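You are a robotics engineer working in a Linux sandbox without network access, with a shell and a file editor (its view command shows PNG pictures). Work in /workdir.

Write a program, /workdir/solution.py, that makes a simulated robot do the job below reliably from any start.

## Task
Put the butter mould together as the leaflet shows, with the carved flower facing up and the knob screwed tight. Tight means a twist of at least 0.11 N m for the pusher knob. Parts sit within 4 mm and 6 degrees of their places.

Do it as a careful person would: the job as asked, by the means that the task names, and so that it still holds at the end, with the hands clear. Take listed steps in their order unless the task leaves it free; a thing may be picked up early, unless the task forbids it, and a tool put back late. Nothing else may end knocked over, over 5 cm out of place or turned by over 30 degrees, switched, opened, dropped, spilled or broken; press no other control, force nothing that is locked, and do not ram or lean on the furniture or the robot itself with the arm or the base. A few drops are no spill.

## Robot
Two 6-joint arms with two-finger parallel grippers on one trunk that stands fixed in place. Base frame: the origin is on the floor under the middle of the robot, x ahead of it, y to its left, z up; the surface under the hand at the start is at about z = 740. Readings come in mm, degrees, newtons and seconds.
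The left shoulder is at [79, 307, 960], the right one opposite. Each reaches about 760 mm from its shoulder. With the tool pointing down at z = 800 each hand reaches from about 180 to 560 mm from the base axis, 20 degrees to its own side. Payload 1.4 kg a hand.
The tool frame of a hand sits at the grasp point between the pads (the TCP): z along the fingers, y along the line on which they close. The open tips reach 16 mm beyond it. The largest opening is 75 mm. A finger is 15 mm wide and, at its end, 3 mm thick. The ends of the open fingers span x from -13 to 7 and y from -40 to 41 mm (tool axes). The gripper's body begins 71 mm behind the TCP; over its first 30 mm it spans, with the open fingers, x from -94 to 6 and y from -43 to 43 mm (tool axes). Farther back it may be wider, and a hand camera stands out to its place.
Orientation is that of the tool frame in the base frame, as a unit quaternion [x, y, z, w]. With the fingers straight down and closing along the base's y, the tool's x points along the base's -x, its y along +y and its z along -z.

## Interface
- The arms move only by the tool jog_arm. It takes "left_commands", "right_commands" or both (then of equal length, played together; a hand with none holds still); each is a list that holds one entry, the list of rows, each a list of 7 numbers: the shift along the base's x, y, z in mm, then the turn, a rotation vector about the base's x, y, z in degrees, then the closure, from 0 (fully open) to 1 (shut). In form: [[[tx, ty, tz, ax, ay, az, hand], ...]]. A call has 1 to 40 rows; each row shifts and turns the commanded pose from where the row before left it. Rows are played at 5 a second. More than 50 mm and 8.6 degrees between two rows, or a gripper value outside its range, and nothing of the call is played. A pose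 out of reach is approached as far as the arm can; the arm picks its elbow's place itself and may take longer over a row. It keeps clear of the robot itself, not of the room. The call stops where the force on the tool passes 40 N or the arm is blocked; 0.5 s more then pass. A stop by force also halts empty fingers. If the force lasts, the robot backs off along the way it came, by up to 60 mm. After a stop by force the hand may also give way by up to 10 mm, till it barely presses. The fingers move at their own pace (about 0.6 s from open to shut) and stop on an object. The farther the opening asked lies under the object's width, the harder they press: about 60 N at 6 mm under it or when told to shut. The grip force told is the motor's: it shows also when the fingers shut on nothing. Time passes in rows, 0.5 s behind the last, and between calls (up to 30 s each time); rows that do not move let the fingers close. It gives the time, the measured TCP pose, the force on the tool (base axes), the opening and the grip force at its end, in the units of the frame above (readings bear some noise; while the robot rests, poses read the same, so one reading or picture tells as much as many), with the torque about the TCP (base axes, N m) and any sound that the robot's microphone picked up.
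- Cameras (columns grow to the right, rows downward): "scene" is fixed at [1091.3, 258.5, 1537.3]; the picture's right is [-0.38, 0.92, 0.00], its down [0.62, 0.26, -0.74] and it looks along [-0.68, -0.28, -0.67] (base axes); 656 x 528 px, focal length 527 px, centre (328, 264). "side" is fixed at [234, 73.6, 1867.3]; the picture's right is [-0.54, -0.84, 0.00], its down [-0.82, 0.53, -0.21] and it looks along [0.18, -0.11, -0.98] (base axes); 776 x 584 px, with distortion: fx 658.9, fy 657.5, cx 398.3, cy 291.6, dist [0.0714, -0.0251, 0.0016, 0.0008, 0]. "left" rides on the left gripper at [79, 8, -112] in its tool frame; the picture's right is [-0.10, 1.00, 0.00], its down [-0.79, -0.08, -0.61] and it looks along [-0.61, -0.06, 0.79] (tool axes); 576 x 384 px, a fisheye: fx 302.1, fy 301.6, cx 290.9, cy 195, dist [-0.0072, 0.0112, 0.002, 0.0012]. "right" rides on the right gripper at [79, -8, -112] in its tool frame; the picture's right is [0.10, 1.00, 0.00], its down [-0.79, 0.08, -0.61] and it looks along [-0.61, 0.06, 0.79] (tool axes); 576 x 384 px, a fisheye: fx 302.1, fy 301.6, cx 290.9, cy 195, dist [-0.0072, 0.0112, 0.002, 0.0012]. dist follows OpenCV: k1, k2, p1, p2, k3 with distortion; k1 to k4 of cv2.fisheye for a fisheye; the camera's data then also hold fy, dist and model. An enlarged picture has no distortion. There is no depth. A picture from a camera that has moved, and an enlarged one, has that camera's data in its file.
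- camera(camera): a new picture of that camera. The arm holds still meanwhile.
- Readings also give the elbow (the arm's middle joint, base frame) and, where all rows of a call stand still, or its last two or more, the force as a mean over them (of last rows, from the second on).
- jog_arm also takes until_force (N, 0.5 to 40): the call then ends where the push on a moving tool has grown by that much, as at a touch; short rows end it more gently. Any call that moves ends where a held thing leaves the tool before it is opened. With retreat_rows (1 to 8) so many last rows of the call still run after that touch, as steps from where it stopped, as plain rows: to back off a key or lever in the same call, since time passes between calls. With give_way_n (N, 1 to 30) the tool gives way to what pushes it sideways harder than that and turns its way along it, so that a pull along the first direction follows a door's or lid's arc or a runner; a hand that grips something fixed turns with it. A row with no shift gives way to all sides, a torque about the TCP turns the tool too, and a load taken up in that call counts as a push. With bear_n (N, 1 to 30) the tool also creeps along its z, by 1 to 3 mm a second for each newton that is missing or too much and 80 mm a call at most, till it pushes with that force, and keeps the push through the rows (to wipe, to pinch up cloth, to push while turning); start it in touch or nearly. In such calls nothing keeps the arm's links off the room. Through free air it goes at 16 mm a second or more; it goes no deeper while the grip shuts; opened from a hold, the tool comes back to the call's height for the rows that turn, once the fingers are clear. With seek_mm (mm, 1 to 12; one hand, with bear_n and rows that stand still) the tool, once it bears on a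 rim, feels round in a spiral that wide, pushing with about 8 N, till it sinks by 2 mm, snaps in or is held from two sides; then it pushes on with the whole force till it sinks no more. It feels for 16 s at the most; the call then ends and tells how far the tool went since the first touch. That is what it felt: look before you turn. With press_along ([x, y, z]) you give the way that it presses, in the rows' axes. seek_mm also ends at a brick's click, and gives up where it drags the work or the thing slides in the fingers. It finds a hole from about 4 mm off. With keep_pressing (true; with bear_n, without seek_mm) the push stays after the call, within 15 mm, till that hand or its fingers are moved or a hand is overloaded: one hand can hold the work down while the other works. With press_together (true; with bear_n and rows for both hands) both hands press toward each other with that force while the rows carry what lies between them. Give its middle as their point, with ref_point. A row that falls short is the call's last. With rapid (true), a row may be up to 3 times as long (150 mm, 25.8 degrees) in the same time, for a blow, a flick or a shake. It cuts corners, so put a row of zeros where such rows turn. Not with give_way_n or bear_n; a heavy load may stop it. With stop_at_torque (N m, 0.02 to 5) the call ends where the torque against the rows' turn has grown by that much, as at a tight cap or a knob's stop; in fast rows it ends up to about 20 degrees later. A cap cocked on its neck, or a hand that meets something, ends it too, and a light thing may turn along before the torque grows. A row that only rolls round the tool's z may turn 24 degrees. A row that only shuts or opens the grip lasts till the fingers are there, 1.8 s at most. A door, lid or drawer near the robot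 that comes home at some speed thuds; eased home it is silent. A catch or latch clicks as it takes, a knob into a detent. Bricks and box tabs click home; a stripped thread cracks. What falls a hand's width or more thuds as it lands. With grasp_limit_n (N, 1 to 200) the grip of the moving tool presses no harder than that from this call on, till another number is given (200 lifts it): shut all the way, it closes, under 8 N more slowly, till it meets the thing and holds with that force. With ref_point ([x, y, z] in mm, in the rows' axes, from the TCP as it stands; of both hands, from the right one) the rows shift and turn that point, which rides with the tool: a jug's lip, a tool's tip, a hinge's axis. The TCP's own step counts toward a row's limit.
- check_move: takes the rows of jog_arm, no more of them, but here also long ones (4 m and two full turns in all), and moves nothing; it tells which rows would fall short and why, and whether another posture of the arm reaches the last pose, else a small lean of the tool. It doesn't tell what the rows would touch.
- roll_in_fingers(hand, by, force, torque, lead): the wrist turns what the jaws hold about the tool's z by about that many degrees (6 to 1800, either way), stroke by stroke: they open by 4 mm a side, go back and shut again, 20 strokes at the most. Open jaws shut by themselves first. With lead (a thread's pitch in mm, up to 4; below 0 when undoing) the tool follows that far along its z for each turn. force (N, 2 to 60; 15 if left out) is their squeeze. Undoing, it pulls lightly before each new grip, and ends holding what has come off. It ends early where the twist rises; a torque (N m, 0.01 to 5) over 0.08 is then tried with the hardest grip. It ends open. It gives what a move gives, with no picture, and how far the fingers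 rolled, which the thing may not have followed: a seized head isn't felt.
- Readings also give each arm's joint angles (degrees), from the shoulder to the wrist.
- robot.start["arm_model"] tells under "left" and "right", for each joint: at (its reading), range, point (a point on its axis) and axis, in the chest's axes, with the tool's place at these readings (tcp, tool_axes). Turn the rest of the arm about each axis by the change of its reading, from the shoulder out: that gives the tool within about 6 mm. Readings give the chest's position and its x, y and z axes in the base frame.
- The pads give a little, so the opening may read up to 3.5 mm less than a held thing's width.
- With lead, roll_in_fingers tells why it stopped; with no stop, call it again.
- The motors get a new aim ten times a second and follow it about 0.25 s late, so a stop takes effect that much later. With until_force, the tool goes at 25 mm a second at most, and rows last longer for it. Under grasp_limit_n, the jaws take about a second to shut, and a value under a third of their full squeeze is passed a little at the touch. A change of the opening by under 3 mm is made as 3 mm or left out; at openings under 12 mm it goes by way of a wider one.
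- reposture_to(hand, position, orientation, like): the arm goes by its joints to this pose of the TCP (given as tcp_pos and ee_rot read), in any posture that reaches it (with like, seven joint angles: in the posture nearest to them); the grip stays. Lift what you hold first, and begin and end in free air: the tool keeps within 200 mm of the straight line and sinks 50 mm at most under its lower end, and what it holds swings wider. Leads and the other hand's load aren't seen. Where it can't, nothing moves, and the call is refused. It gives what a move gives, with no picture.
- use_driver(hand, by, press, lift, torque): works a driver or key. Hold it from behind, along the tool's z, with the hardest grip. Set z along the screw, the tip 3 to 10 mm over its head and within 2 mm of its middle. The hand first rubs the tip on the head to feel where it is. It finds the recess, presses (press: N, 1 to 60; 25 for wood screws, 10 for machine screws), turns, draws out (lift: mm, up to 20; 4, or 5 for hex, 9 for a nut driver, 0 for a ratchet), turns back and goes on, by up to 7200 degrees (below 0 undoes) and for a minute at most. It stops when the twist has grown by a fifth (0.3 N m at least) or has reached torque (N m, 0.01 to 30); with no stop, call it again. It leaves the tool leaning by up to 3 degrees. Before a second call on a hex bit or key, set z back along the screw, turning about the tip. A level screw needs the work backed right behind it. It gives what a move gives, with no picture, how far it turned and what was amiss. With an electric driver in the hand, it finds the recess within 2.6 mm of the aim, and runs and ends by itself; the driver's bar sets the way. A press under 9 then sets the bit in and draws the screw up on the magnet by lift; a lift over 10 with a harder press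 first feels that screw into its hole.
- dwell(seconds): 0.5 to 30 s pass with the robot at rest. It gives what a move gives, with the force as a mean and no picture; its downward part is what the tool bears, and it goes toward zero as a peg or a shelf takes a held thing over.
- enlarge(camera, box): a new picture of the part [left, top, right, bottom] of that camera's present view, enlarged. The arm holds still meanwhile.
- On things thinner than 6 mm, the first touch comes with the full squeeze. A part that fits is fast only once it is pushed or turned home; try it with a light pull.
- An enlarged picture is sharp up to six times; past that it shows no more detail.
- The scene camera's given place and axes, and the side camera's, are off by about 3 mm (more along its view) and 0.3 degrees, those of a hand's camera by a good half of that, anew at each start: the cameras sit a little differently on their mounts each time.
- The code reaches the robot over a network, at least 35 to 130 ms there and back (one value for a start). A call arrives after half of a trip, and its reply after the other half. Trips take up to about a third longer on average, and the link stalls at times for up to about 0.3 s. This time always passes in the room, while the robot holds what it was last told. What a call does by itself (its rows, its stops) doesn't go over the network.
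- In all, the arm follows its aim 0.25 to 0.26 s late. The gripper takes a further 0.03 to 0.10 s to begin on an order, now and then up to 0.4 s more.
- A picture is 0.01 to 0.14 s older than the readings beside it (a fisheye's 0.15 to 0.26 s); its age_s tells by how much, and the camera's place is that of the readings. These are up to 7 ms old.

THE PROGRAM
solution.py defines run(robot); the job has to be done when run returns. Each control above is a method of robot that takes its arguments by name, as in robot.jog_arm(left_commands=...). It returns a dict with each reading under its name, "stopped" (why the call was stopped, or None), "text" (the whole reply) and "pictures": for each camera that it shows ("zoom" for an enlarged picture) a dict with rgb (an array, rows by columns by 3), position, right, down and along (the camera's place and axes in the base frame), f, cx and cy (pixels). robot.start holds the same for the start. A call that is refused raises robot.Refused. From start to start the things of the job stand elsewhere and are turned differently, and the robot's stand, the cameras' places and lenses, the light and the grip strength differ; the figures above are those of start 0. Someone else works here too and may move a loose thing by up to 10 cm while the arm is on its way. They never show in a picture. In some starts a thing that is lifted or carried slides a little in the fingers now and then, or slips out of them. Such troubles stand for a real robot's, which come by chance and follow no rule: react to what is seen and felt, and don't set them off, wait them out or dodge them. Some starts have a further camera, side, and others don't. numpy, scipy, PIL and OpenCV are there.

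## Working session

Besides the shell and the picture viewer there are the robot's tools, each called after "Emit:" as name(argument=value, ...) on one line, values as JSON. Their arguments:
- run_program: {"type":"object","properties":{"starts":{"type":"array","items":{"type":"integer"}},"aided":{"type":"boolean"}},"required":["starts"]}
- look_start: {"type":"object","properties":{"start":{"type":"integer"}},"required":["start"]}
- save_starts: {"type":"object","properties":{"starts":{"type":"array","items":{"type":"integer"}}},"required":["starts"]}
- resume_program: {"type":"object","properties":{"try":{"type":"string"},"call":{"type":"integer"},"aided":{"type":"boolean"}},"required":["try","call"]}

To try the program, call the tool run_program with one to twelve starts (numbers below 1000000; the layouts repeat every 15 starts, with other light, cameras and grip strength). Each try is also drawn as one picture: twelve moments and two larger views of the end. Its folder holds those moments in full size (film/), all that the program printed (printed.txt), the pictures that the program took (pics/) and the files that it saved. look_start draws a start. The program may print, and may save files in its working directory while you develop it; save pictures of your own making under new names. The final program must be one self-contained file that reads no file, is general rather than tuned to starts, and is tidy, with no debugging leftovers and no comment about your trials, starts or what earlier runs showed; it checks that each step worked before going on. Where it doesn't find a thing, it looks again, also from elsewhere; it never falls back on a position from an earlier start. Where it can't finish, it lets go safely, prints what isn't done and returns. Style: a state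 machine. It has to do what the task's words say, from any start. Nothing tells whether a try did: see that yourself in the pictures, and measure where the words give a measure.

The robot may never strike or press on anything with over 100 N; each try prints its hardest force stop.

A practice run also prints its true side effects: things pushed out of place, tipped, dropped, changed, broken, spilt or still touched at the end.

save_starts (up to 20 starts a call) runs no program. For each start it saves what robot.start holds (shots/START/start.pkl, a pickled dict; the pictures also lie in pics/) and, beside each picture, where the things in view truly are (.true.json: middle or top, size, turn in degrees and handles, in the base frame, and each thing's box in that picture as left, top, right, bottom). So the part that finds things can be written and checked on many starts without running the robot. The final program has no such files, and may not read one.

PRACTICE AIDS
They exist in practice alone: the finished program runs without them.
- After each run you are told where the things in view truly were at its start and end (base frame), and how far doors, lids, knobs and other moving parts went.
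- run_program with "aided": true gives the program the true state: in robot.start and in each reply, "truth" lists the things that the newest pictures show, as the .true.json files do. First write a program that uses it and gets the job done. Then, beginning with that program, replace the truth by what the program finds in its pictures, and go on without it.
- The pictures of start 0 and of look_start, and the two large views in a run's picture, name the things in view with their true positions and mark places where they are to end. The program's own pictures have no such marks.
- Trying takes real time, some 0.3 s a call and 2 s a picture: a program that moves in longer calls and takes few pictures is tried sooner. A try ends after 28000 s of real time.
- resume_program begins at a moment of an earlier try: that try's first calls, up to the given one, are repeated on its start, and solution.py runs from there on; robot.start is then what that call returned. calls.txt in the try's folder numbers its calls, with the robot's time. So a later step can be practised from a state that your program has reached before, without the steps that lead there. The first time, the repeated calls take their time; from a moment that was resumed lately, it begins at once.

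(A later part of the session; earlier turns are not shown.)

```bash
cd /workdir && cat src/h_find.py src/i_plan.py
```

```text
class Finder:
    """Searches pictures for the things that are missing."""

    LEAD = 0.22                             # least score in a sweep that is worth a try
    SURE = 0.56                             # least merit of a find

    def __init__(self, world):
        self.world = world
        self.figures = {kind: Figure([(kind, np.eye(4))]) for kind in {thing.kind for thing in world.stock}}

    def figure(self, thing):
        fitted = self.world.family(thing)[1:]
        if not fitted:
            return self.figures[thing.kind]
        return Figure([(thing.kind, np.eye(4))] + [(part.kind, part.value) for part in fitted])

    def candidates(self, thing, sweep):
        """A sweep's best places for the thing: (score, how it lies, its place as the camera has it)."""
        kind = thing.kind
        rest = spin(0, 0, yaw_of(thing.value) - 90) if thing is self.world.base else np.eye(4)
        for score, pose in sweep.candidates(self.figure(thing), rest, kind.period, 14):
            if score > self.LEAD:
                for flip in (0, 180) if kind is SIDE else (0,):
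                    yield score, pose @ spin(0, 0, flip), apply(inv(sweep.camera_pose), pose[:3, 3])

    def lay(self, thing, pose, sighted, view):
        """Lay a thing where the camera's ray to it meets its bed."""
        eye = view.camera.pose[:3, 3]
        ray = apply(view.camera.pose, sighted) - eye
        height = pose[2, 3]
        for _ in range(2):
            placed = frame(eye + ray * (height - eye[2]) / ray[2], pose[:3, :3])
            height = self.world.bedded(thing.kind, placed)[0][2, 3]
        self.world.lay(thing, placed, view.camera)

    def plausible(self, thing):
        """Whether it lies near the mats, and inside nothing else."""
        world = self.world
        if len(world.of_kind(MATS)) == 2:
            row, reach = world.mat_row()
            x, y, _ = apply(inv(row), thing.pose[:3, 3])
            if x > MAT[0] / 2 + 60 or abs(y) > reach + 60:
                return False
        others = [other for other in world.things if other not in world.family(thing) and other.kind is not MATS]
        return gap(apply(thing.pose, thing.shape.skin[:, :3] - 4 * thing.shape.skin[:, 3:]), others, 1.0) >= 0

    @staticmethod
    def tint(view, thing):
        """How well the colours in the picture suit the thing."""
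        points = apply(thing.pose, thing.shape.skin[:, :3] + 0.5 * thing.shape.skin[:, 3:])
        uv = view.project(points)[0]
        shown = view.inside(uv)
        shown[shown] = ~view.hidden(points[shown], thing)
        return sample(view.colours, uv[shown])[:, thing.kind.colour].mean() if shown.any() else 0.0

    def merit(self, thing, views):
        """Fit a thing to the views. Returns how well they bear it out."""
        world, scores = self.world, []
        for view in views:
            score = world.lock(view, thing) if self.plausible(thing) else None
            if score is not None:
                shown = max(trace.share for trace in traces_of(view, world.family(thing)))
                scores.append(score * (0.6 + 0.4 * self.tint(view, thing)) * min(1.0, 0.5 + shown))
            if max(scores, default=0) < 0.4:
                return 0.0
        return (max(scores) + np.mean(scores)) / 2 if self.plausible(thing) else 0.0

    def attempt(self, thing, lead, views, least):
        """The merit of a thing at a lead; it counts as found there if that is enough."""
        before = self.world.belief.save()
        self.lay(thing, *lead, views[0])
        merit = self.merit(thing, views)
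        if merit < least:
            self.world.belief.restore(before)
            thing.found = False
        thing.merit = merit
        return merit

    def find_mats(self, sweeps):
        world = self.world
        for mat in [thing for thing in world.missing if thing.kind is MATS]:
            leads = [(score, pose, sighted, sweep.view) for sweep in sweeps
                     for score, pose, sighted in self.candidates(mat, sweep) if score > 0.38 and
                     all(np.linalg.norm(offset(pose, other.pose)[:2]) > MAT[0] for other in world.of_kind(MATS))]
            if leads:
                self.lay(mat, *max(leads, key=lambda lead: lead[0])[1:])

    def search(self, sweeps):
        """Find what can be found in these sweeps: the mats first, as the rest may lie on them."""
        world, tried = self.world, []
        self.find_mats(sweeps)
        queues = [(kind, sweep, self.candidates(thing, sweep)) for sweep in sweeps
                  for kind, thing in {thing.kind: thing for thing in world.missing if thing.kind is not MATS}.items()]
        for _ in range(4):
            for kind, sweep, queue in queues:
                for _, *lead in islice(queue, 4) if world.lacking(kind) else ():
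                    views = [sweep.view] + [other.view for other in sweeps if other.view.camera is not sweep.view.camera
                                            and other.covers(lead[0][:2, 3])][:1]
                    tried.append((self.attempt(world.lacking(kind), lead, views, np.inf), kind, lead, views))
            self.all = getattr(self, 'all', []) + [(a, b, c[0], d) for a, b, c, d in tried]
            while tried:
                merit, kind, lead, views = tried.pop(np.argmax([entry[0] for entry in tried]))
                if world.lacking(kind) and merit > self.SURE - 0.1:
                    self.attempt(world.lacking(kind), lead, views, self.SURE)


# ---------------------------------------------------------------- planning grips and ways

class Grip:
    """A way to hold a part: the tool's pose in the part's frame, and the width between the fingers.

    With a skew, the fingers come down askew to the part and turn it square as they shut.
    """

    def __init__(self, pose, width, cost, skew=0.0):
        self.pose, self.width, self.cost, self.skew = pose, width, cost, skew
        self.taking = spin(0, 0, skew) @ pose
        angle = np.radians(abs(skew))
        self.wide = min(width / np.cos(angle) + 32 * np.tan(angle) + 18, WIDEST)
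        self.loose = width + 7


def pinch(yaw, tilt, shift, tip_height):
    """Tool pose over a part, tilted about the line of closing, with the lowest finger corner at a height."""
    T = spin(0, 0, yaw) @ DOWN @ spin(0, tilt, 0)
    lowest = apply(T, [(FINGER_FRONT, 0, 16), (-8, 0, 16)])[:, 2].min()
    pad = apply(T, (-1, 0, 6))
    return frame((shift - pad[0], -pad[1], tip_height - lowest)) @ T


def grips_of(kind):
    tilts = (0, -10, 10, -20, 20, -28, 28, -35, 35, -42, 42) + (-47, 47) * (kind in (TIE, KNOB))
    if kind in (PUSHER, KNOB):
        width, tip = (22, 32) if kind is PUSHER else (42, 11)
        return [Grip(pinch(yaw, tilt, 0, tip), width, abs(tilt) / 12) for yaw in range(0, 360, 15) for tilt in tilts]
    tips, shifts = {PLATE: ((4,), (0, 10, 18, 26, 34)), SIDE: ((30,), (0, 12, 24, 36)),
                    END: ((36, 42), (0, 5, 10, 15)), TIE: ((3,), (0, 8, 16, 28))}[kind]
    grips = [Grip(pinch(yaw, tilt, shift, tip), kind.size[1], abs(tilt) / 20 + abs(shift) / 25 + (tip - tips[0]) / 15)
             for yaw in (0, 180) for tilt in tilts for tip in tips for shift in sorted({*shifts, *(-s for s in shifts)})]
    if kind is TIE:
        grips += [Grip(pinch(yaw, tilt, 0, tips[0]), kind.size[1], abs(tilt) / 20 + 1 + abs(skew) / 15, skew)
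                  for yaw in (0, 180) for tilt in tilts[3:] for skew in (-45, -30, -15, 15, 30, 45)]
    return grips


GRIPS = {kind: grips_of(kind) for kind in set(LEAFLET)}


class Move:
    """A part's trip in one grip: to its seat, or to a free spot from where another grip can take it."""

    def __init__(self, part, arm, grip, goal, seated):
        self.part, self.arm, self.grip, self.goal, self.seated = part, arm, grip, goal, seated
        self.start = part.pose


class Planner:
    ROOM = 3.0                              # degrees to keep from the joints' limits
    HOVER = 45.0                            # a grip is taken and left by a straight way of this length
    RESTAGING = 2.5                         # the cost of putting a part down and taking it anew

    def __init__(self, world):
        self.world = world

    def obstacles(self, *leaving):
        return [node for node in self.world.things + self.world.fixtures if node not in leaving]

    def reach_cost(self, arm, T, rise):
        """The cost of working at T and up to rise over it; infinite out of reach."""
        room = min(arm.room(T), arm.room(raised(T, rise)))
        return np.inf if room < self.ROOM else 3 * max(0.0, 1 - room / 18) ** 2

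    def crowd_cost(self, part, pose, T, opening):
        """The cost of the hand's nearness to things, at T and on its way up, with the part at this pose."""
        points = apply(T, hand_points(opening))
        if points[:, 2].min() < TABLE + 2 or gap(points, [Node(pose, shape=part.shape)], 3) < 2:
            return np.inf
        others = self.obstacles(part)
        mats = self.world.of_kind(MATS)
        if gap(points, mats, 3) < 1.5:
            return np.inf
        others = [node for node in others if node not in mats]
        least = min(gap(points + (0, 0, rise), others, 12) for rise in (0, 15, 35))
        return np.inf if least < 2 else (12 - least) ** 2 / 50

    def cheapest(self, options, crowding):
        """The best of (cost, option) pairs after crowding(option), which is slow to work out, is added."""
        best = (np.inf, None)
        for cost, option in sorted(options, key=lambda pair: pair[0]):
            if cost >= best[0]:
                break
            best = min(best, (cost + crowding(option), option), key=lambda pair: pair[0])
        return best

    def plan(self, part, seats):
        """The next move that brings a part nearer to one of the seats (poses in the base board's frame), and the cost."""
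        world, kind = self.world, part.kind
        known = {}

        def crowd(pose, hold, opening):
            key = (pose.tobytes(), hold.tobytes(), opening)
            if key not in known:
                known[key] = self.crowd_cost(part, pose, pose @ hold, opening)
            return known[key]

        def at_seat(move):
            return crowd(world.base.pose @ move.goal, move.grip.pose, move.grip.loose)

        def at_pick(move):
            turned = apply(part.pose @ spin(0, 0, move.grip.skew), kind.points)
            if move.grip.skew and gap(turned, self.obstacles(part, *world.of_kind(MATS)), 5) < 4:
                return np.inf
            return crowd(part.pose, move.grip.taking, move.grip.wide)

        holds = [(arm, grip) for arm in world.arms for grip in GRIPS[kind]]
        picks = {(arm, grip): self.reach_cost(arm, part.pose @ grip.taking, self.HOVER) for arm, grip in holds}
        goals = [goal for seat in seats for goal in (
            kind.twins(seat) if kind.period else [seat @ spin(0, 0, yaw) for yaw in range(0, 360, 30)])]
        ends = [(grip.cost + self.seat_cost(arm, kind, goal, grip.pose), Move(part, arm, grip, goal, True))
                for arm, grip in holds if kind is not KNOB or tilt_of(grip.pose @ DOWN) < 1 for goal in goals]
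        direct = self.cheapest([(cost + picks[m.arm, m.grip], m) for cost, m in ends], lambda m: at_seat(m) + at_pick(m))
        last_cost, last = self.cheapest([(cost, m) for cost, m in ends if not m.grip.skew], at_seat)
        if last is None or direct[0] < last_cost + self.RESTAGING:
            return direct

        def again(spot, crowded):
            return min(self.reach_cost(last.arm, twin @ last.grip.pose, self.HOVER) +
                       (crowd(twin, last.grip.pose, last.grip.wide) if crowded else 0) for twin in kind.twins(spot))

        firsts = sorted((pair for pair in holds if picks[pair] < np.inf), key=lambda pair: picks[pair] + pair[1].cost)
        firsts = list(islice((pair for pair in firsts if at_pick(Move(part, *pair, None, False)) < np.inf), 12))
        options = []
        for spot_cost, spot in self.spots(part):
            spot_cost += again(spot, False)
            for arm, grip in firsts if spot_cost < np.inf else ():
                cost = spot_cost + 0.5 * grip.cost + picks[arm, grip] + self.reach_cost(arm, spot @ grip.pose, self.HOVER)
                options.append((cost, Move(part, arm, grip, spot, False)))
        cost, move = self.cheapest(options, lambda m: at_pick(m) + crowd(m.goal, m.grip.pose, m.grip.wide) + again(m.goal, True))
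        return min(direct, (cost + last_cost + self.RESTAGING, move), key=lambda pair: pair[0])

    def seat_cost(self, arm, kind, goal, hold):
        return self.reach_cost(arm, self.world.base.pose @ goal @ hold, kind.entry + 15)

    def refuge(self, move):
        """A move that puts a held part down on a free spot; None if there is none."""
        part, arm, grip = move.part, move.arm, move.grip
        options = [(cost + self.reach_cost(arm, spot @ grip.pose, self.HOVER), spot) for cost, spot in self.spots(part)]
        spot = self.cheapest(options, lambda spot: self.crowd_cost(part, spot, spot @ grip.pose, grip.wide))[1]
        return None if spot is None else Move(part, arm, grip, spot, False)

    def spots(self, part):
        """Free places on the bare table near the robot, as (cost, pose) pairs."""
        others = self.obstacles(part)
        found = []
        for x in range(240, 401, 40):
            for y in range(-240, 241, 40):
                for yaw in range(0, 360, 30):
                    pose = flat(x, y, TABLE, yaw)
                    free = gap(apply(pose, part.kind.points[::3]), others, 50)
                    if free > 20:
                        found.append(((50 - free) / 40 + np.hypot(x - 310, y) / 250, pose))
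        return sorted(found, key=lambda pair: pair[0])[:120]

    def outlook(self, arm, point):
        """A tool pose high over the table from which the hand's camera sees a point past the fingers."""
        bearing = np.degrees(np.arctan2(*(point - arm.linkage.foot)[1::-1]))
        options = []
        for tilt in (0, 10, 20, 30):
            for distance in (360, 320):
                T = spin(0, 0, bearing) @ DOWN @ spin(0, -tilt, 0)
                T = frame(point - apply(T, arm.camera.node.value[:3, 3] + distance * unit(vec(-0.22, 0, 1)))) @ T
                if T[2, 3] > TABLE + 165:
                    options.append((tilt / 20 + (360 - distance) / 80 + self.reach_cost(arm, T, 0), T))
        return min(options, key=lambda pair: pair[0])

    def berth(self, arm):
        """Where the idle arm waits: out to its side, and out of the fixed cameras' sight lines if it can be."""
        side = np.sign(arm.linkage.foot[1])
        table = np.array([(x, y, TABLE + 30) for x in range(300, 601, 50) for y in (-500, -400, *range(-300, 101, 50), 250)], float)
        options = []
        for bearing in (72, 55, 38, 90):
            T = flat(*arm.linkage.foot[:2], 1000, side * bearing) @ frame((230, 0, 0)) @ DOWN
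            rods = arm.rods(arm.linkage.inverse(T)[0]) + [Rod(apply(T, (0, 0, -30)), apply(T, (-44, 0, -150)), 70.0)]
            hidden = [np.any([rod.blocks(camera.node.pose[:3, 3], table) for rod in rods], axis=0).mean()
                      for camera in self.world.fixed_cameras]
            options.append((np.mean(hidden) + 0.03 * len(options), T))
        return min(options, key=lambda pair: pair[0])[1]

    def aloft(self, arm, T, height):
        """T raised to a height, and drawn in toward the shoulder as far as the reach needs it."""
        T = raised(T, max(0.0, height - T[2, 3]))
        inward = unit(np.r_[arm.linkage.foot[:2] - T[:2, 3], 0])
        for pull in range(0, 200, 10):
            if arm.room(frame(inward * pull) @ T) >= self.ROOM - 1:
                return frame(inward * pull) @ T
        return None

    def route(self, arm, goal):
        """Poses, one a row, that lead the hand and its load up, across and down to a goal; None if there are none."""
        start, error = arm.tool.value, offset(arm.tool.value, arm.read)
        points = hand_points(arm.opening)
        if arm.load:
            points = np.vstack([points, apply(arm.load.value, arm.load.kind.points)])
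        other = next(a for a in self.world.arms if a is not arm)
        things = self.obstacles(arm.load)

        def clearance(T):
            placed = apply(T, points)
            return min(gap(placed, things, 25), placed[:, 2].min() - TABLE, gap(placed[::5], [other.tool, other.links], 60) - 25)

        def swing(A, B):
            qa, qb = (arm.linkage.inverse(nudged(T, -error))[0] for T in (A, B))
            count = 2 + int(np.abs(qb - qa).max() / 2.0)
            return [nudged(arm.linkage.forward(q)[0], error) for q in np.linspace(qa, qb, count)]

        def line(A, B):
            way = offset(B, A)
            return [nudged(A, way * share) for share in np.linspace(0, 1, 2 + int(np.linalg.norm(way[:3]) / 10))]

        ends = clearance(start), clearance(goal)
        for height in np.arange(min(start[2, 3], goal[2, 3]), TABLE + 330, 20):
            up, down = self.aloft(arm, start, height), self.aloft(arm, goal, height)
            if up is None or down is None:
                continue
            path = line(start, up) + swing(up, down) + line(down, goal)
            gone = np.r_[0, np.cumsum([np.linalg.norm(offset(a, b) * (1, 1, 1, 2, 2, 2)) for a, b in zip(path, path[1:])])]
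            needs = np.minimum(18, np.minimum(min(ends[0], 4) - 2 + gone / 6, min(ends[1], 4) - 2 + (gone[-1] - gone) / 6))
            if all(clearance(path[k]) >= needs[k] for k in np.argsort(np.abs(gone - gone[-1] / 2))):
                return self.paced(path, 30.0 if arm.load else 42.0)
        return None

    @staticmethod
    def paced(path, pace):
        """Poses along a path, one a row, with a soft start and stop."""
        steps = [offset(b, a) for a, b in zip(path, path[1:])]
        rows = np.r_[0, np.cumsum([max(np.linalg.norm(s[:3]) / pace, np.linalg.norm(s[3:]) / 7.5, 1e-6) for s in steps])]
        count = int(np.ceil(rows[-1])) + 2
        speeds = np.minimum(1, np.minimum(np.arange(count) + 0.7, count - np.arange(count) - 0.6) / 2)
        poses = []
        for mark in np.cumsum(speeds) / speeds.sum() * rows[-1]:
            k = min(np.searchsorted(rows, mark), len(steps)) - 1
            poses.append(nudged(path[k], steps[k] * (mark - rows[k]) / (rows[k + 1] - rows[k])))
        return poses
```

```bash
cd /workdir && cat src/j_job.py dev/debug.py dev/build.py dev/mock.py dev/plancheck.py dev/show.py; ls runs
```

```text
# ---------------------------------------------------------------- the job

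class Mishap(Exception):
    """A move didn't go as planned."""


class Job:
    """The state machine. Each state is a method that returns the next one."""

    TILES = [(vec(180, y - 215), vec(750, y + 215)) for y in (280, -110, -500)]
    PATIENCE = 12                           # visits to one state for one part
    TWIST = 0.2                             # N m to which the knob is screwed

    def __init__(self, robot):
        self.robot, self.world = robot, World(robot)
        self.finder, self.planner = Finder(self.world), Planner(self.world)
        self.berths = {arm: self.planner.berth(arm) for arm in self.world.arms}
        self.move = None
        self.visits = Counter()
        self.tight = False

    def run(self):
        state = self.survey
        while state:
            self.visits[state, len(self.fitted)] += 1
            if self.visits[state, len(self.fitted)] > self.PATIENCE:
                state = self.give_up
            try:
                state = state()
            except Mishap:
                state = self.recover

    # ---- what the states share

    @property
    def fitted(self):
        return self.world.family(self.world.base)[1:]

    def free_seats(self, kind):
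        taken = [part.value[:3, 3] for part in self.fitted if part.kind is kind]
        return [seat for seat in kind.seats if all(np.linalg.norm(seat[:2, 3] - p[:2]) > 20 for p in taken)]

    def cameras(self, arm):
        return [arm.camera] + self.world.fixed_cameras

    def moved(self, arm, stopped):
        if stopped or arm.load and arm.width < self.move.grip.width - 6:
            raise Mishap

    def travel(self, arm, goal):
        path = None if goal is None else self.planner.route(arm, goal)
        if path is None:
            raise Mishap
        self.moved(arm, arm.glide(path))

    def slide(self, arm, goal, pace, **options):
        self.moved(arm, arm.slide(goal, pace, **options))

    def park(self, *arms):
        for arm in arms:
            if np.linalg.norm(offset(arm.tool.value, self.berths[arm])[:3]) > 40:
                self.travel(arm, self.berths[arm])

    def scan(self, cameras, tiles):
        """Search these stretches of the table for what is missing."""
        sweeps = []
        for low, high in tiles:
            corners = block(*zip(low, high), (TABLE, TABLE + 80)).corners
            sweeps += [Sweep(view, low, high) for view in self.world.views(cameras, corners)]
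        self.finder.search(sweeps)

    def scan_by_hand(self, place):
        """Search round a place from straight above, with the hand that reaches it best."""
        point = np.r_[place, TABLE]
        (cost, pose), arm = min(((self.planner.outlook(arm, point), arm) for arm in self.world.arms),
                                key=lambda option: option[0][0])
        if cost < np.inf:
            self.park(*(other for other in self.world.arms if other is not arm))
            self.travel(arm, pose)
            self.scan([arm.camera], [(place - 190, place + 190)])

    def over(self, height):
        """The tool pose that holds the part so high over its goal."""
        move = self.move
        goal = self.world.base.pose @ move.goal if move.seated else move.goal
        return raised(goal, height) @ inv(move.part.value)

    def misfit(self):
        """The held part's height over its seat, and the most by which it is off sideways, and by which it leans."""
        part, goal = self.move.part, self.move.goal
        pose = inv(goal) @ inv(self.world.base.pose) @ part.pose
        ends = np.array([(x, 0, 0) for x in (-0.43, 0.43)]) * part.kind.size * bool(part.kind.period)
        errors = apply(pose, ends) - ends
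        return errors[:, 2].mean(), np.linalg.norm(errors[:, :2], axis=1).max(), tilt_of(pose)

    def watch(self, touching):
        """Look at the held part and the mould together. Returns those of the two that didn't show."""
        world, move = self.world, self.move
        world.belief.loosen(move.part, vec(0.2, 0.05, 0.2, 0.1, 0.2, 0.1) * (1 + 2 * touching))
        world.belief.loosen(world.base, vec(0.2, 0.2, 0.02, 0.02, 0.02, 0.1) * (1 + 5 * touching))
        points = np.vstack([move.part.box(8), apply(world.base.pose @ move.goal, move.part.kind.corners * (1.3, 1.3, 1))])
        return world.look(self.cameras(move.arm), [move.part, world.base], points)

    # ---- the states

    def survey(self):
        """Find everything, and note what the hands have to keep away from."""
        world = self.world
        self.park(*world.arms)
        self.scan(world.fixed_cameras, self.TILES)
        for place in (vec(400, -130), vec(500, -420), vec(520, 200)):
            if world.missing:
                self.scan_by_hand(place)
        if len(world.of_kind(MATS)) == 2:
            row, reach = world.mat_row()
            world.fixtures.append(fixture(row @ frame((MAT[0] / 2 + 10, 0, 0)) @ spin(0, 20, 0), block((0, 200), (-reach, reach), (0, 300))))
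        world.fixtures += [fixture(board.pose, *(block((-28, 28), (7 * side, 13 * side), (0, 12)) for side in (-1, 1)))
                           for board in world.of_kind(END)]
        return self.choose

    def search(self):
        """Find again what has gone missing: first near its old place, then all over the table."""
        world = self.world
        holder = next((arm for arm in world.arms if arm.load), None)
        kind = LEAFLET[min(len(self.fitted), len(LEAFLET) - 1)]

        def wanted():
            return [thing for thing in world.missing if thing.kind is BASE or thing.kind is kind and not holder]

        places = [thing.pose[:2, 3] for thing in wanted() if thing.pose[2, 3] > 0]
        near = [self.move.arm.camera] if self.move else []
        self.scan(near + world.fixed_cameras, [(place - 130, place + 130) for place in places])
        if wanted():
            self.park(*world.arms)
            self.scan(world.fixed_cameras, self.TILES)
        for place in places + [vec(400, -130), vec(500, -420), vec(520, 200), vec(600, -130), vec(300, 100)]:
            if wanted():
                self.scan_by_hand(place)
        if world.base.found and holder:
            return self.carry
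        return self.choose if world.base.found and any(t.parent is None for t in world.of_kind(kind)) else self.give_up

    def choose(self):
        """Plan the next move for the part that the leaflet wants next."""
        world = self.world
        if len(self.fitted) == len(LEAFLET):
            return self.finish
        kind = LEAFLET[len(self.fitted)]
        loose = [part for part in world.of_kind(kind) if part.parent is None]
        if not (loose and world.base.found):
            return self.search
        _, self.move = min((self.planner.plan(part, self.free_seats(kind)) for part in loose), key=lambda plan: plan[0])
        return self.approach if self.move else self.give_up

    def approach(self):
        """Go high over the part and make sure of it."""
        world, move = self.world, self.move
        arm, part = move.arm, move.part
        self.park(*(other for other in world.arms if other is not arm))
        arm.opening = move.grip.wide
        self.travel(arm, self.planner.aloft(arm, part.pose @ move.grip.taking, TABLE + 140))
        if world.look([arm.camera], [part]) and world.look(world.fixed_cameras, [part]):
            world.lose(part)
            return self.search
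        change = offset(part.pose, move.start)
        if np.linalg.norm(change[:3]) > 20 or np.linalg.norm(change[3:]) > 8:
            return self.choose
        return self.grasp

    def grasp(self):
        """Come down on the part, looking on the way, and shut the fingers on it."""
        world, move = self.world, self.move
        arm, part, grip = move.arm, move.part, move.grip
        self.travel(arm, raised(part.pose @ grip.taking, part.kind.size[2] + 26 - grip.pose[2, 3]))
        for _ in range(4):
            if world.look([arm.camera], [part]) and world.look(world.fixed_cameras, [part]):
                raise Mishap
            error = offset(arm.tool.value, part.pose @ grip.taking)
            if np.linalg.norm(error[:3]) < 2.5 and np.linalg.norm(error[3:]) < 1.5:
                break
            self.slide(arm, part.pose @ grip.taking, 10)
        planned = inv(grip.pose)
        error = offset(inv(arm.tool.pose) @ part.pose, inv(grip.taking)) * (1, 0, 1, 0, 1, 0)
        arm.set_fingers(0)
        if abs(arm.width - grip.width) > 4.5:
            raise Mishap
        world.attach(part, arm.tool, world.GRIPPED, arm.tool.pose @ nudged(planned, error))
        arm.load = part
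        return self.lift

    def lift(self):
        """Raise the part a little and see how it sits in the fingers."""
        arm, part = self.move.arm, self.move.part
        self.slide(arm, raised(arm.tool.value, 25), 10)
        self.world.look(self.cameras(arm), [part])
        return self.carry

    def carry(self):
        """Bring the part high over its goal, and make sure that the mould is still where it was."""
        world, move = self.world, self.move
        arm = move.arm
        if move.seated and self.planner.seat_cost(arm, move.part.kind, move.goal, inv(move.part.value)) == np.inf:
            self.move = self.planner.refuge(move)
            return self.carry if self.move else self.give_up
        above = self.over(0)
        bottom = apply(above @ move.part.value, move.part.kind.corners)[:, 2].min()
        self.travel(arm, self.planner.aloft(arm, above, above[2, 3] + TABLE + POST_TOP + 24 - bottom))
        if world.base in world.look(self.cameras(arm), [move.part, world.base]):
            world.lose(world.base)
            return self.search
        return self.align if move.seated else self.put_down

    def put_down(self):
        """Stand the part on a free spot of the table, to take it anew from there."""
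        move = self.move
        if self.planner.crowd_cost(move.part, move.goal, self.over(0), move.grip.wide) == np.inf or gap(
                apply(move.goal, move.part.kind.points), self.planner.obstacles(move.part)) < 10:
            self.move = self.planner.refuge(move)
            return self.carry if self.move else self.give_up
        self.travel(move.arm, self.over(15))
        self.world.look(self.cameras(move.arm), [move.part])
        self.slide(move.arm, self.over(-2), 5)
        return self.release

    def align(self):
        """Hold the part just over its guides, and correct until the pictures show it true to them."""
        move = self.move
        height = move.part.kind.entry + 4
        if self.misfit()[0] > height + 15:
            self.travel(move.arm, self.over(height + 5))
        else:
            self.slide(move.arm, self.over(height + 2), 6, strained=True)
        for _ in range(7):
            if self.world.base in self.watch(False):
                return self.carry
            now, aside, lean = self.misfit()
            if aside < 0.7 and lean < 0.8 and now < height + 4:
                break
            self.slide(move.arm, self.over(height), 6)
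        return self.insert

    def insert(self):
        """Lower the part along its guides in steps, and see after each that it has followed."""
        move = self.move
        entry = move.part.kind.entry
        if move.part.kind is KNOB:
            return self.screw
        for height in [h for h in (entry - 9, entry - 32, entry - 60) if h > 6] + [-1.5]:
            for _ in range(3):
                self.slide(move.arm, self.over(height), 5)
                self.watch(True)
                now = self.misfit()[0]
                if now < max(height + 4, 1.5):
                    break
                if now > entry - 4:
                    return self.align
            else:
                return self.align
        return self.release

    def release(self):
        """Let go, rise, and see where the part stands."""
        world, move = self.world, self.move
        arm, part = move.arm, move.part
        arm.set_fingers(move.grip.loose)
        arm.load = None
        if move.seated:
            world.attach(part, world.base, world.FITTED, world.base.pose @ move.goal)
            world.belief.loosen(world.base, (1, 1, 0, 0, 0, 0.5))
        else:
            world.lay(part, flat(*part.pose[:3, 3], yaw_of(part.pose)))
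        self.slide(arm, raised(arm.tool.value, 45), 10)
        world.look(self.cameras(arm), [world.base if move.seated else part])
        return self.choose

    def screw(self):
        move = self.move
        arm = move.arm
        self.slide(arm, self.over(8), 3)
        self.watch(True)
        arm.roll(by=720, force=15, torque=self.TWIST, lead=1.25)
        self.watch(True)
        for _ in range(4):
            text = arm.roll(by=1800, force=15, torque=self.TWIST, lead=1.25)
            self.watch(True)
            if 'twist' in text:
                break
        return self.release

    def recover(self):
        world, move = self.world, self.move
        arm = move.arm
        if arm.load and arm.width < move.grip.width - 6:
            world.lose(arm.load)
            arm.load = None
        if not arm.load:
            arm.set_fingers(move.grip.wide)
        arm.slide(raised(arm.tool.value, 40), 10)
        return self.carry if arm.load else self.choose

    def finish(self):
        self.park(*self.world.arms)
        self.world.look(self.world.fixed_cameras, [self.world.base])
        print('Done.')

    def give_up(self):
        print('Not done:', ', '.join(kind.name for kind in LEAFLET[len(self.fitted):]))


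def run(robot):
    Job(robot).run()
import pickle,time,os
np.set_printoptions(precision=1,suppress=True,linewidth=200)
NAMES={'butter mould base':BASE,'carved flower plate':PLATE,'grooved side board':SIDE,'end board':END,'tie bar':TIE,'butter pusher':PUSHER,'pusher knob':KNOB,'mould parts board':MATS,'mould fittings board':MATS}
def true_pose(t):
    k=NAMES[t['name']]
    T=flat(t['centre'][0],t['centre'][1],t['centre'][2]-t['size'][2]/2,t['yaw']+(90 if k in(END,TIE) else 0))
    if k is MATS: T[2,3]=740
    return T
LOGF=open('log.txt','w')
def log(*a): print(*a,file=LOGF,flush=True)
class Rec:
    def __init__(s,robot):
        s.robot=robot; s.Refused=robot.Refused; s.start=robot.start; s.n=0; s.f=open('calls.pkl','wb'); s.truth={}; s.t0=time.time(); s.keep('start',{},s.start)
    def keep(s,name,kw,r):
        pickle.dump((name,kw,r),s.f); s.f.flush()
        if 'truth' in r: s.last_truth=r['truth']
    def __getattr__(s,name):
        def call(**kw):
            s.n+=1
            r=getattr(s.robot,name)(**kw); s.keep(name,kw,r)
            if name not in('enlarge','camera'):
                h=kw.get('hand') or ('left' if 'left_commands' in kw else 'right')
                rows=kw.get(h+'_commands',[[]])[0]
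                extra=[l for l in r['text'].split('\n') if not l.startswith(('clock','left','right','chest'))]
                log('   #%d %s %s %d rows %s'%(s.n,name,h[0],len(rows),np.sum(rows,0)[:6] if rows else ''),{k:v for k,v in kw.items() if 'commands' not in k} or '','t',r.get('clock'),'p',r.get(h+'_tcp_pos'),'F',r.get(h+'_force'),'w',r.get(h+'_width'),r.get(h+'_finger_force'),r['stopped'] or '',' '.join(extra)[:400])
            return r
        return call
def overlay(view,nodes):
    im=np.clip(view.rgb[...,::-1]*1.2,0,255).astype(np.uint8).copy()
    for t in traces_of(view,nodes):
        for uv,h in zip(t.uv,t.hits()):
            cv2.circle(im,tuple(np.round(uv*16).astype(int)),14,(0,255,0) if h>0.35 else (255,0,255),-1,cv2.LINE_AA,4)
    return im
def p6(T): return np.r_[T[:3,3],turn_of(T[:3,:3])]
def truth_of(w,thing):
    ts=[t for t in getattr(w.robot,'last_truth',[]) if NAMES.get(t['name']) is thing.kind]
    if not ts: return None
    mid=apply(thing.pose,(0,0,thing.kind.size[2]/2))
    return min(ts,key=lambda t:np.linalg.norm(mid-t['centre']))
def terr(w,thing):
    t=truth_of(w,thing)
    if t is None: return ''
    mid=apply(thing.pose,(0,0,thing.kind.size[2]/2))
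    return 'err%s y%.0f t%.0f/%.0f'%(mid-t['centre'],wrap(yaw_of(thing.pose)-yaw_of(true_pose(t)),thing.kind.period or 1e-3),tilt_of(thing.pose),t['tilt'])
_lock=World.lock; QUIET=[0]
def lock(self,view,root,stray=None):
    before=root.value; t0=time.time()
    s=_lock(self,view,root,stray)
    if QUIET[0]: return s
    cam=[c.name for c in self.fixed_cameras+[a.camera for a in self.arms] if c.node is view.camera][0]
    log('     @%d %-5s %-6s'%(view.n,cam,root.kind.name[:6]),'none' if s is None else '%.2f'%s,'d',offset(root.value,before),terr(self,root))
    view.drawn=getattr(view,'drawn',[])+self.family(root)
    os.makedirs('ov',exist_ok=True)
    cv2.imwrite('ov/%03d_%s.jpg'%(view.n,cam),overlay(view,view.drawn),[cv2.IMWRITE_JPEG_QUALITY,88])
    return s
World.lock=lock
_view=Camera.view
def view(self,points):
    v=_view(self,points)
    if v: v.n=self.robot.n
    return v
Camera.view=view
_search=Finder.search
def search(self,sweeps):
    QUIET[0]=1; before=self.world.missing; _search(self,sweeps); QUIET[0]=0
    log('  FOUND',[(t.kind.name[:5],round(getattr(t,'merit',0),2),t.pose[:3,3].round().tolist()) for t in before if t.found],'missing',[t.kind.name for t in self.world.missing])
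Finder.search=search
_misfit=Job.misfit
def misfit(self):
    m=_misfit(self); w=self.world; a,b=truth_of(w,self.move.part),truth_of(w,w.base); ex=''
    if a and b:
        k=self.move.part.kind; B=true_pose(b)
        if abs(wrap(yaw_of(B)-yaw_of(w.base.pose)))>90: B=B@spin(0,0,180)
        ex='true %s'%(apply(inv(self.move.goal)@inv(B),a['centre'])-(0,0,k.size[2]/2))
    log('  misfit',np.array(m),p6(inv(self.move.goal)@inv(w.base.pose)@self.move.part.pose),ex); return m
Job.misfit=misfit
def gdesc(g): return 'yaw%.0f tilt%.0f sh%.0f z%.0f skew%.0f'%(yaw_of(g.pose),np.degrees(np.arcsin(g.pose[2,0])),apply(g.pose,(-1,0,6))[0],g.pose[2,3],g.skew)
def traced(name):
    f=getattr(Job,name)
    def g(self):
        m=self.move
        log('== %s fitted=%d real=%d'%(name,len(self.fitted),time.time()-self.robot.t0),(m.part.kind.name,m.arm.name,gdesc(m.grip),'seat' if m.seated else 'spot',np.r_[m.goal[:2,3],yaw_of(m.goal)]) if m and name=='approach' else '')
        if len(self.fitted)>=STOP[0] or time.time()-self.robot.t0>STOP[1]: print('dev stop'); return None
        try: return f(self)
        except Mishap:
            import traceback; log('MISHAP',[(fr.name,fr.lineno) for fr in traceback.extract_tb(__import__('sys').exc_info()[2])][1:]); raise
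    g.__name__=name; setattr(Job,name,g)
STOP=[99,2400]
import inspect
_src=open('/workdir/src/j_job.py').read()
for _n in __import__('re').findall(r'def (\w+)\(self\)',_src[_src.index('# ---- the states'):]): traced(_n)
def run(robot):
    Job(Rec(robot)).run()
# python3 dev/build.py [tail files...]  -> solution.py
import glob,sys
s=''.join(open(f).read() for f in sorted(glob.glob('/workdir/src/*.py')))
for f in sys.argv[1:]: s+='\n\n'+open(f).read()
open('/workdir/solution.py','w').write(s)
compile(s,'solution.py','exec')
# kinematic stand-in for planning checks only
exec(open('/workdir/dev/load.py').read())
import time
NAMES={'butter mould base':BASE,'carved flower plate':PLATE,'grooved side board':SIDE,'end board':END,'tie bar':TIE,'butter pusher':PUSHER,'pusher knob':KNOB,'mould parts board':MATS,'mould fittings board':MATS}
def true_pose(t):
    k=NAMES[t['name']]
    return flat(t['centre'][0],t['centre'][1],t['centre'][2]-t['size'][2]/2,t['yaw']+(90 if k in(END,TIE) else 0))
class Mock:
    def __init__(s,n): s.start=start(n)
def mock_world(n):
    w=World(Mock(n))
    for t in truth(n):
        if t['name'] in NAMES:
            T=true_pose(t)
            if NAMES[t['name']] is MATS: T[2,3]=740
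            if t['tilt']: T[2,3]=749
            w.attach([m for m in w.missing if m.kind is NAMES[t['name']]][0],None,w.RESTING,T)
    return w
def gdesc(g):
    R=g.pose[:3,:3]; return 'yaw%4.0f tilt%3.0f sh%4.0f z%3.0f'%(yaw_of(g.pose),np.degrees(np.arcsin(R[2,0])),apply(g.pose,(-1,0,6))[0],g.pose[2,3])
exec(open('/workdir/dev/mock.py').read())
for n in map(int,sys.argv[1:]):
    w=mock_world(n); P=Planner(w); print('--- layout',n,w.base.pose[:2,3],round(yaw_of(w.base.pose)))
    free={k:list(k.seats) for k in LEAFLET}
    for kind in LEAFLET:
        part=[t for t in w.of_kind(kind) if t.parent is None][0]
        for leg in range(3):
            t0=time.time(); c,m=P.plan(part,free[kind]); dt=time.time()-t0
            if m is None: print(kind.name,'NO PLAN',part.pose[:3,3],round(dt,1)); goal=free[kind][0]; break
            goal=m.goal; T=(w.base.pose@goal if m.seated else goal)
            print('%-12s %-5s %s -> %s %s  crowd %.1f %.1f  %.1fs'%(kind.name,m.arm.name,gdesc(m.grip)+' sk%d'%m.grip.skew,'seat' if m.seated else 'spot',np.r_[goal[:2,3],yaw_of(goal)].round(),P.crowd_cost(part,part.pose,part.pose@m.grip.taking,m.grip.wide),P.crowd_cost(part,T,T@m.grip.pose,m.grip.loose),dt))
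            if m.seated: break
            part.value=goal
        w.attach(part,w.base,w.FITTED,w.base.pose@goal)
        free[kind]=[s for s in free[kind] if np.linalg.norm(s[:3,3]-goal[:3,3])>1]
# python3 dev/show.py run cols scale n1 n2 o3 ...   (oN: overlay)
import sys,glob,pickle,cv2,numpy as np
exec(open('/workdir/dev/mont.py').read().split("if __name__")[0])
run=glob.glob(f'/workdir/runs/{sys.argv[1]}')[0]; want={int(a) for a in sys.argv[4:] if a[0]!='o'}; raw={}
if want:
    f=open(run+'/calls.pkl','rb')
    for n in range(max(want)+1):
        c=pickle.load(f)
        if n in want: raw[n]=np.ascontiguousarray(list(c[2]['pictures'].values())[0]['rgb'][...,2::-1])
mont([cv2.imread(glob.glob(run+'/ov/%03d_*'%int(a[1:]))[0]) if a[0]=='o' else raw[int(a)] for a in sys.argv[4:]],'/tmp/m.png',int(sys.argv[2]),float(sys.argv[3]),sys.argv[4:])
002_start1
003_start1
005_start1
006_start0
007_start0
008_start0
008_start1
008_start2
009_start15
009_start16
009_start17
009_start18
009_start19
009_start20
009_start22
009_start23
009_start25
009_start29
010_start5
010_start9
011_start3
011_start5
011_start9
```

View /workdir/start0/pics/000_scene.png

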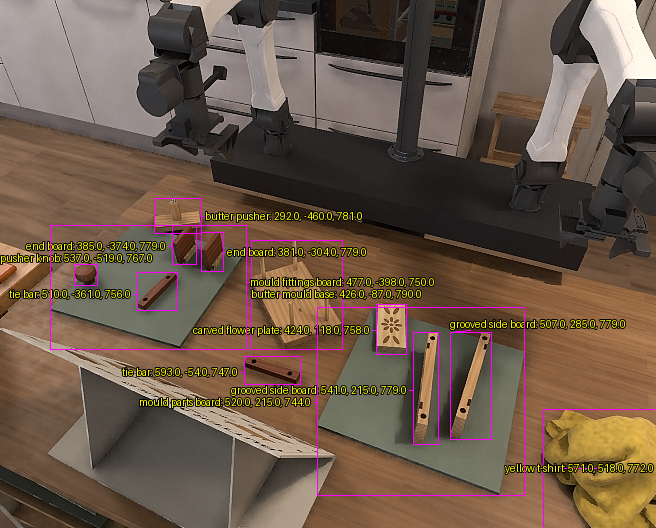

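```bash
cd /workdir && ls runs/010_start9 runs/010_start9/film; tail -75 runs/010_start9/log.txt | cut -c1-220
```

```text
runs/010_start9:
calls.pkl
calls.txt
film
film.png
log.txt
ov
pics
printed.txt
solution.py

runs/010_start9/film:
00_0s.png
01_50s.png
02_70s.png
03_97s.png
04_115s.png
05_146s.png
06_172s.png
07_219s.png
08_263s.png
09_329s.png
10_391s.png
11_480s.png
== carry fitted=5 real=1386 
   #398 jog_arm r 23 rows [-78.3 177.2  93.   -3.3   5.  121.7]  t 447.4 p [432.5, -236.6, 882.4] F [5.1, 1.9, -0.6] w 16.9 49.9  
     @399 right tie ba 0.85 d [-0.  -0.   0.   0.  -0.1  0. ] err[-7.2  1.  -0. ] y-0 t0/0
     @399 right base b 0.75 d [-0.1 -0.2  0.  -0.   0.   0. ] err[-6.4  1.8  2.1] y0 t0/0
     @400 scene tie ba 0.83 d [ 0.2 -0.  -0.3  0.1  0.2 -0. ] err[-6.3  2.1  0.1] y-0 t0/0
     @400 scene base b 0.77 d [-0.   0.1  0.   0.   0.   0. ] err[-6.4  1.8  2.2] y0 t0/0
     @401 side  tie ba none d [0. 0. 0. 0. 0. 0.] err[-6.4  2.   0.5] y-0 t0/0
     @401 side  base b 0.67 d [0. 0. 0. 0. 0. 0.] err[-6.4  1.8  2.2] y0 t0/0
== align fitted=5 real=1409 
  misfit [44.7  2.2  0.2] [-1.8  1.2 44.7  0.  -0.2  0.3] true [-2.2  1.2 46.5]
   #402 jog_arm r 5 rows [ -3.2  -0.2 -15.4   0.5   0.4  -1. ]  t 451.5 p [428.8, -237.2, 868.1] F [3.7, 1.3, -1.1] w 16.9 50.0  
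     @403 right tie ba 0.81 d [-0.1  0.   0.1  0.  -0.  -0. ] err[-6.2  1.5  0.3] y-0 t0/1
     @403 right base b 0.82 d [-0.  -0.1  0.  -0.  -0.  -0.1] err[-6.4  1.6  2.2] y0 t0/0
     @404 scene tie ba 0.84 d [ 0.  -0.   0.   0.1 -0.  -0. ] err[-6.   2.   0.2] y0 t0/1
     @404 scene base b 0.72 d [-0.   0.2  0.  -0.   0.   0. ] err[-6.4  1.8  2.2] y0 t0/0
     @405 side  tie ba none d [0. 0. 0. 0. 0. 0.] err[-6.1  2.   0.5] y0 t0/1
     @405 side  base b 0.70 d [-0. -0.  0. -0.  0.  0.] err[-6.4  1.8  2.2] y0 t0/0
  misfit [30.8  2.   0.3] [ 0.2 -1.9 30.8 -0.3 -0.1  0. ] true [ 0.2 -2.  32.5]
   #406 jog_arm r 3 rows [ 2.3 -2.6 -3.4 -0.5 -0.4  0.6]  t 455.3 p [430.5, -238.6, 865.1] F [3.1, 0.7, 0.1] w 16.9 50.4  
     @407 right tie ba 0.82 d [-0.1  0.   0.2 -0.   0.  -0. ] err[-6.3  0.8  0.3] y-0 t0/0
     @407 right base b 0.81 d [ 0.  -0.2  0.   0.  -0.  -0.1] err[-6.4  1.5  2.2] y0 t0/0
     @408 scene tie ba 0.84 d [ 0.  -0.   0.   0.1 -0.  -0. ] err[-6.4  1.6  0.2] y-0 t0/0
     @408 scene base b 0.72 d [ 0.   0.2  0.  -0.  -0.   0. ] err[-6.3  1.6  2.2] y0 t0/0
     @409 side  tie ba none d [0. 0. 0. 0. 0. 0.] err[-6.5  1.7  0.5] y-0 t0/0
     @409 side  base b 0.68 d [-0.  0. -0. -0.  0.  0.] err[-6.4  1.6  2.2] y0 t0/0
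  misfit [27.8  1.   0.3] [-0.5 -0.5 27.8  0.1  0.3  0.4] true [-1.  -0.4 29.5]
   #410 jog_arm r 3 rows [-0.4 -0.4  0.4 -0.1  0.3 -1.1]  t 458.8 p [432.0, -239.3, 866.4] F [-4.8, -1.0, 0.1] w 16.9 50.0  
     @411 right tie ba 0.79 d [-0.1  0.   0.2 -0.  -0.  -0. ] err[-6.9  1.   0.7] y-0 t0/0
     @411 right base b 0.83 d [-0.1 -0.1  0.   0.  -0.  -0.1] err[-6.5  1.6  2.2] y0 t0/0
     @412 scene tie ba 0.84 d [ 0.  -0.  -0.   0.1 -0.   0. ] err[-6.5  1.1  0.7] y-0 t0/0
     @412 scene base b 0.72 d [ 0.   0.2  0.  -0.  -0.   0. ] err[-6.4  1.6  2.2] y0 t0/0
     @413 side  tie ba none d [0. 0. 0. 0. 0. 0.] err[-6.7  1.1  1. ] y-0 t0/0
     @413 side  base b 0.70 d [ 0. -0.  0. -0.  0.  0.] err[-6.4  1.6  2.2] y0 t0/0
  misfit [29.3  2.   0.3] [-1.1  1.4 29.3  0.3 -0.  -0.3] true [-2.2  1.2 30.5]
   #414 jog_arm r 3 rows [-1.   1.  -1.6  0.7 -0.1  0.9]  t 462.5 p [429.5, -238.6, 862.8] F [5.7, 1.4, -0.4] w 16.9 49.6  
     @415 right tie ba 0.80 d [-0.1  0.   0.1 -0.   0.  -0. ] err[-6.1  2.1  1.4] y0 t0/1
     @415 right base b 0.82 d [ 0.  0.  0.  0. -0.  0.] err[-6.3  1.7  2.2] y0 t0/0
     @416 scene tie ba 0.85 d [ 0.  -0.  -0.   0.1 -0.1  0. ] err[-6.4  1.7  1. ] y0 t0/1
     @416 scene base b 0.75 d [-0.   0.1  0.  -0.  -0.   0. ] err[-6.3  1.7  2.2] y0 t0/0
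     @417 side  tie ba none d [0. 0. 0. 0. 0. 0.] err[-6.5  1.7  1.2] y0 t0/1
     @417 side  base b 0.72 d [-0.  0. -0. -0.  0.  0.] err[-6.4  1.7  2.2] y0 t0/0
  misfit [25.5  1.5  0.3] [ 0.2 -1.3 25.5 -0.3  0.1  0.2] true [-0.4 -1.2 26.5]
   #418 jog_arm r 3 rows [ 0.3 -1.8  0.9 -0.8  0.2 -0.8]  t 465.8 p [430.1, -239.4, 863.5] F [-0.9, 0.0, -2.1] w 16.9 50.5  
     @419 right tie ba 0.81 d [-0.1  0.   0.1 -0.   0.  -0. ] err[-5.9  1.9  0.7] y0 t0/0
     @419 right base b 0.84 d [-0.  -0.1  0.  -0.  -0.  -0. ] err[-6.4  1.7  2.2] y0 t0/0
     @420 scene tie ba 0.84 d [ 0.  -0.  -0.   0.  -0.1  0. ] err[-5.7  2.   0.7] y0 t0/0
     @420 scene base b 0.73 d [ 0.   0.2  0.  -0.  -0.   0. ] err[-6.4  1.7  2.2] y0 t0/0
     @421 side  tie ba none d [0. 0. 0. 0. 0. 0.] err[-5.8  2.   1. ] y0 t0/0
     @421 side  base b 0.71 d [ 0.  0. -0. -0.  0.  0.] err[-6.3  1.7  2.2] y0 t0/0
  misfit [26.3  0.5  0.1] [ 0.3 -0.3 26.3  0.   0.1 -0.1] true [ 0.4 -0.6 27.5]
== insert fitted=5 real=1486 
   #422 jog_arm r 5 rows [  0.9  -0.2 -13.6  -0.   -0.    0.8]  t 469.9 p [430.7, -240.0, 852.1] F [0.3, 0.1, 0.6] w 16.9 50.1  
     @423 right tie ba 0.87 d [-0.4  0.   0.5 -0.  -0.1  0. ] err[-5.9  1.6  0.1] y0 t0/0
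     @423 right base b 0.85 d [ 0.3 -0.3 -0.  -0.  -0.1 -0. ] err[-6.1  1.4  2.1] y0 t0/0
     @424 scene tie ba 0.84 d [ 0.1 -0.  -0.   0.1 -0.   0. ] err[-6.   1.1  0.3] y0 t0/0
     @424 scene base b 0.76 d [-0.1  0.7 -0.  -0.   0.   0. ] err[-6.2  1.7  2.1] y0 t0/0
     @425 side  tie ba none d [0. 0. 0. 0. 0. 0.] err[-6.3  1.4  0.9] y0 t0/0
     @425 side  base b 0.73 d [-0. -0.  0. -0.  0.  0.] err[-6.2  1.7  2.1] y0 t0/0
  misfit [15.2  0.7  0.3] [ 0.5  0.4 15.2  0.3  0.1  0.1] true [-0.2  0.2 16.5]
   #426 jog_arm r 6 rows [ -0.3   2.  -17.2   0.6   0.5  -0. ]  t 474.2 p [431.3, -239.2, 837.4] F [2.8, 2.2, 6.1] w 16.9 50.5  
     @427 right tie ba 0.84 d [-0.4  0.   0.4 -0.   0.1 -0. ] err[-6.6  2.6  0.1] y1 t0/0
     @427 right base b 0.82 d [-0.3  0.3 -0.   0.1  0.1  0. ] err[-6.5  1.9  2.1] y0 t0/0
     @428 scene tie ba 0.75 d [ 0.1 -0.1 -0.1  0.1 -0.1  0. ] err[-6.4  1.8  0.5] y0 t0/0
     @428 scene base b 0.81 d [-0.   0.5  0.  -0.1 -0.  -0. ] err[-6.3  1.8  2.1] y0 t0/0
     @429 side  tie ba none d [0. 0. 0. 0. 0. 0.] err[-6.6  2.   0.9] y0 t0/0
     @429 side  base b 0.72 d [-0.  -0.1  0.  -0.   0.  -0. ] err[-6.3  1.7  2.1] y0 t0/0
  misfit [1.2 0.8 0.2] [-0.3  0.6  1.2  0.2 -0.   0.2] true [-0.8  1.   2.5]
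== release fitted=5 real=1519 
   #430 jog_arm r 4 rows [0. 0. 0. 0. 0. 0.]  t 478.2 p [431.9, -239.3, 836.3] F [-2.6, -1.4, 1.7] w 25.1 0.0  
   #431 jog_arm r 7 rows [ 0.6  0.4 48.9  0.1 -0.3  0. ]  t 480.2 p [432.3, -238.6, 881.5] F [0.7, -0.4, -1.6] w 25.1 0.0  
     @432 right base b 0.73 d [-0.7  0.7  0.  -0.  -0.   0.1] err[-7.   2.5  2.2] y0 t0/0
     @433 scene base b 0.80 d [ 0.5 -0.7  0.   0.   0.  -0.1] err[-6.5  1.8  2.2] y0 t0/0
     @434 side  base b 0.69 d [ 0.1 -0.   0.   0.   0.  -0. ] err[-6.4  1.8  2.2] y0 t0/0
== choose fitted=6 real=1541 
== give_up fitted=6 real=1543 
```

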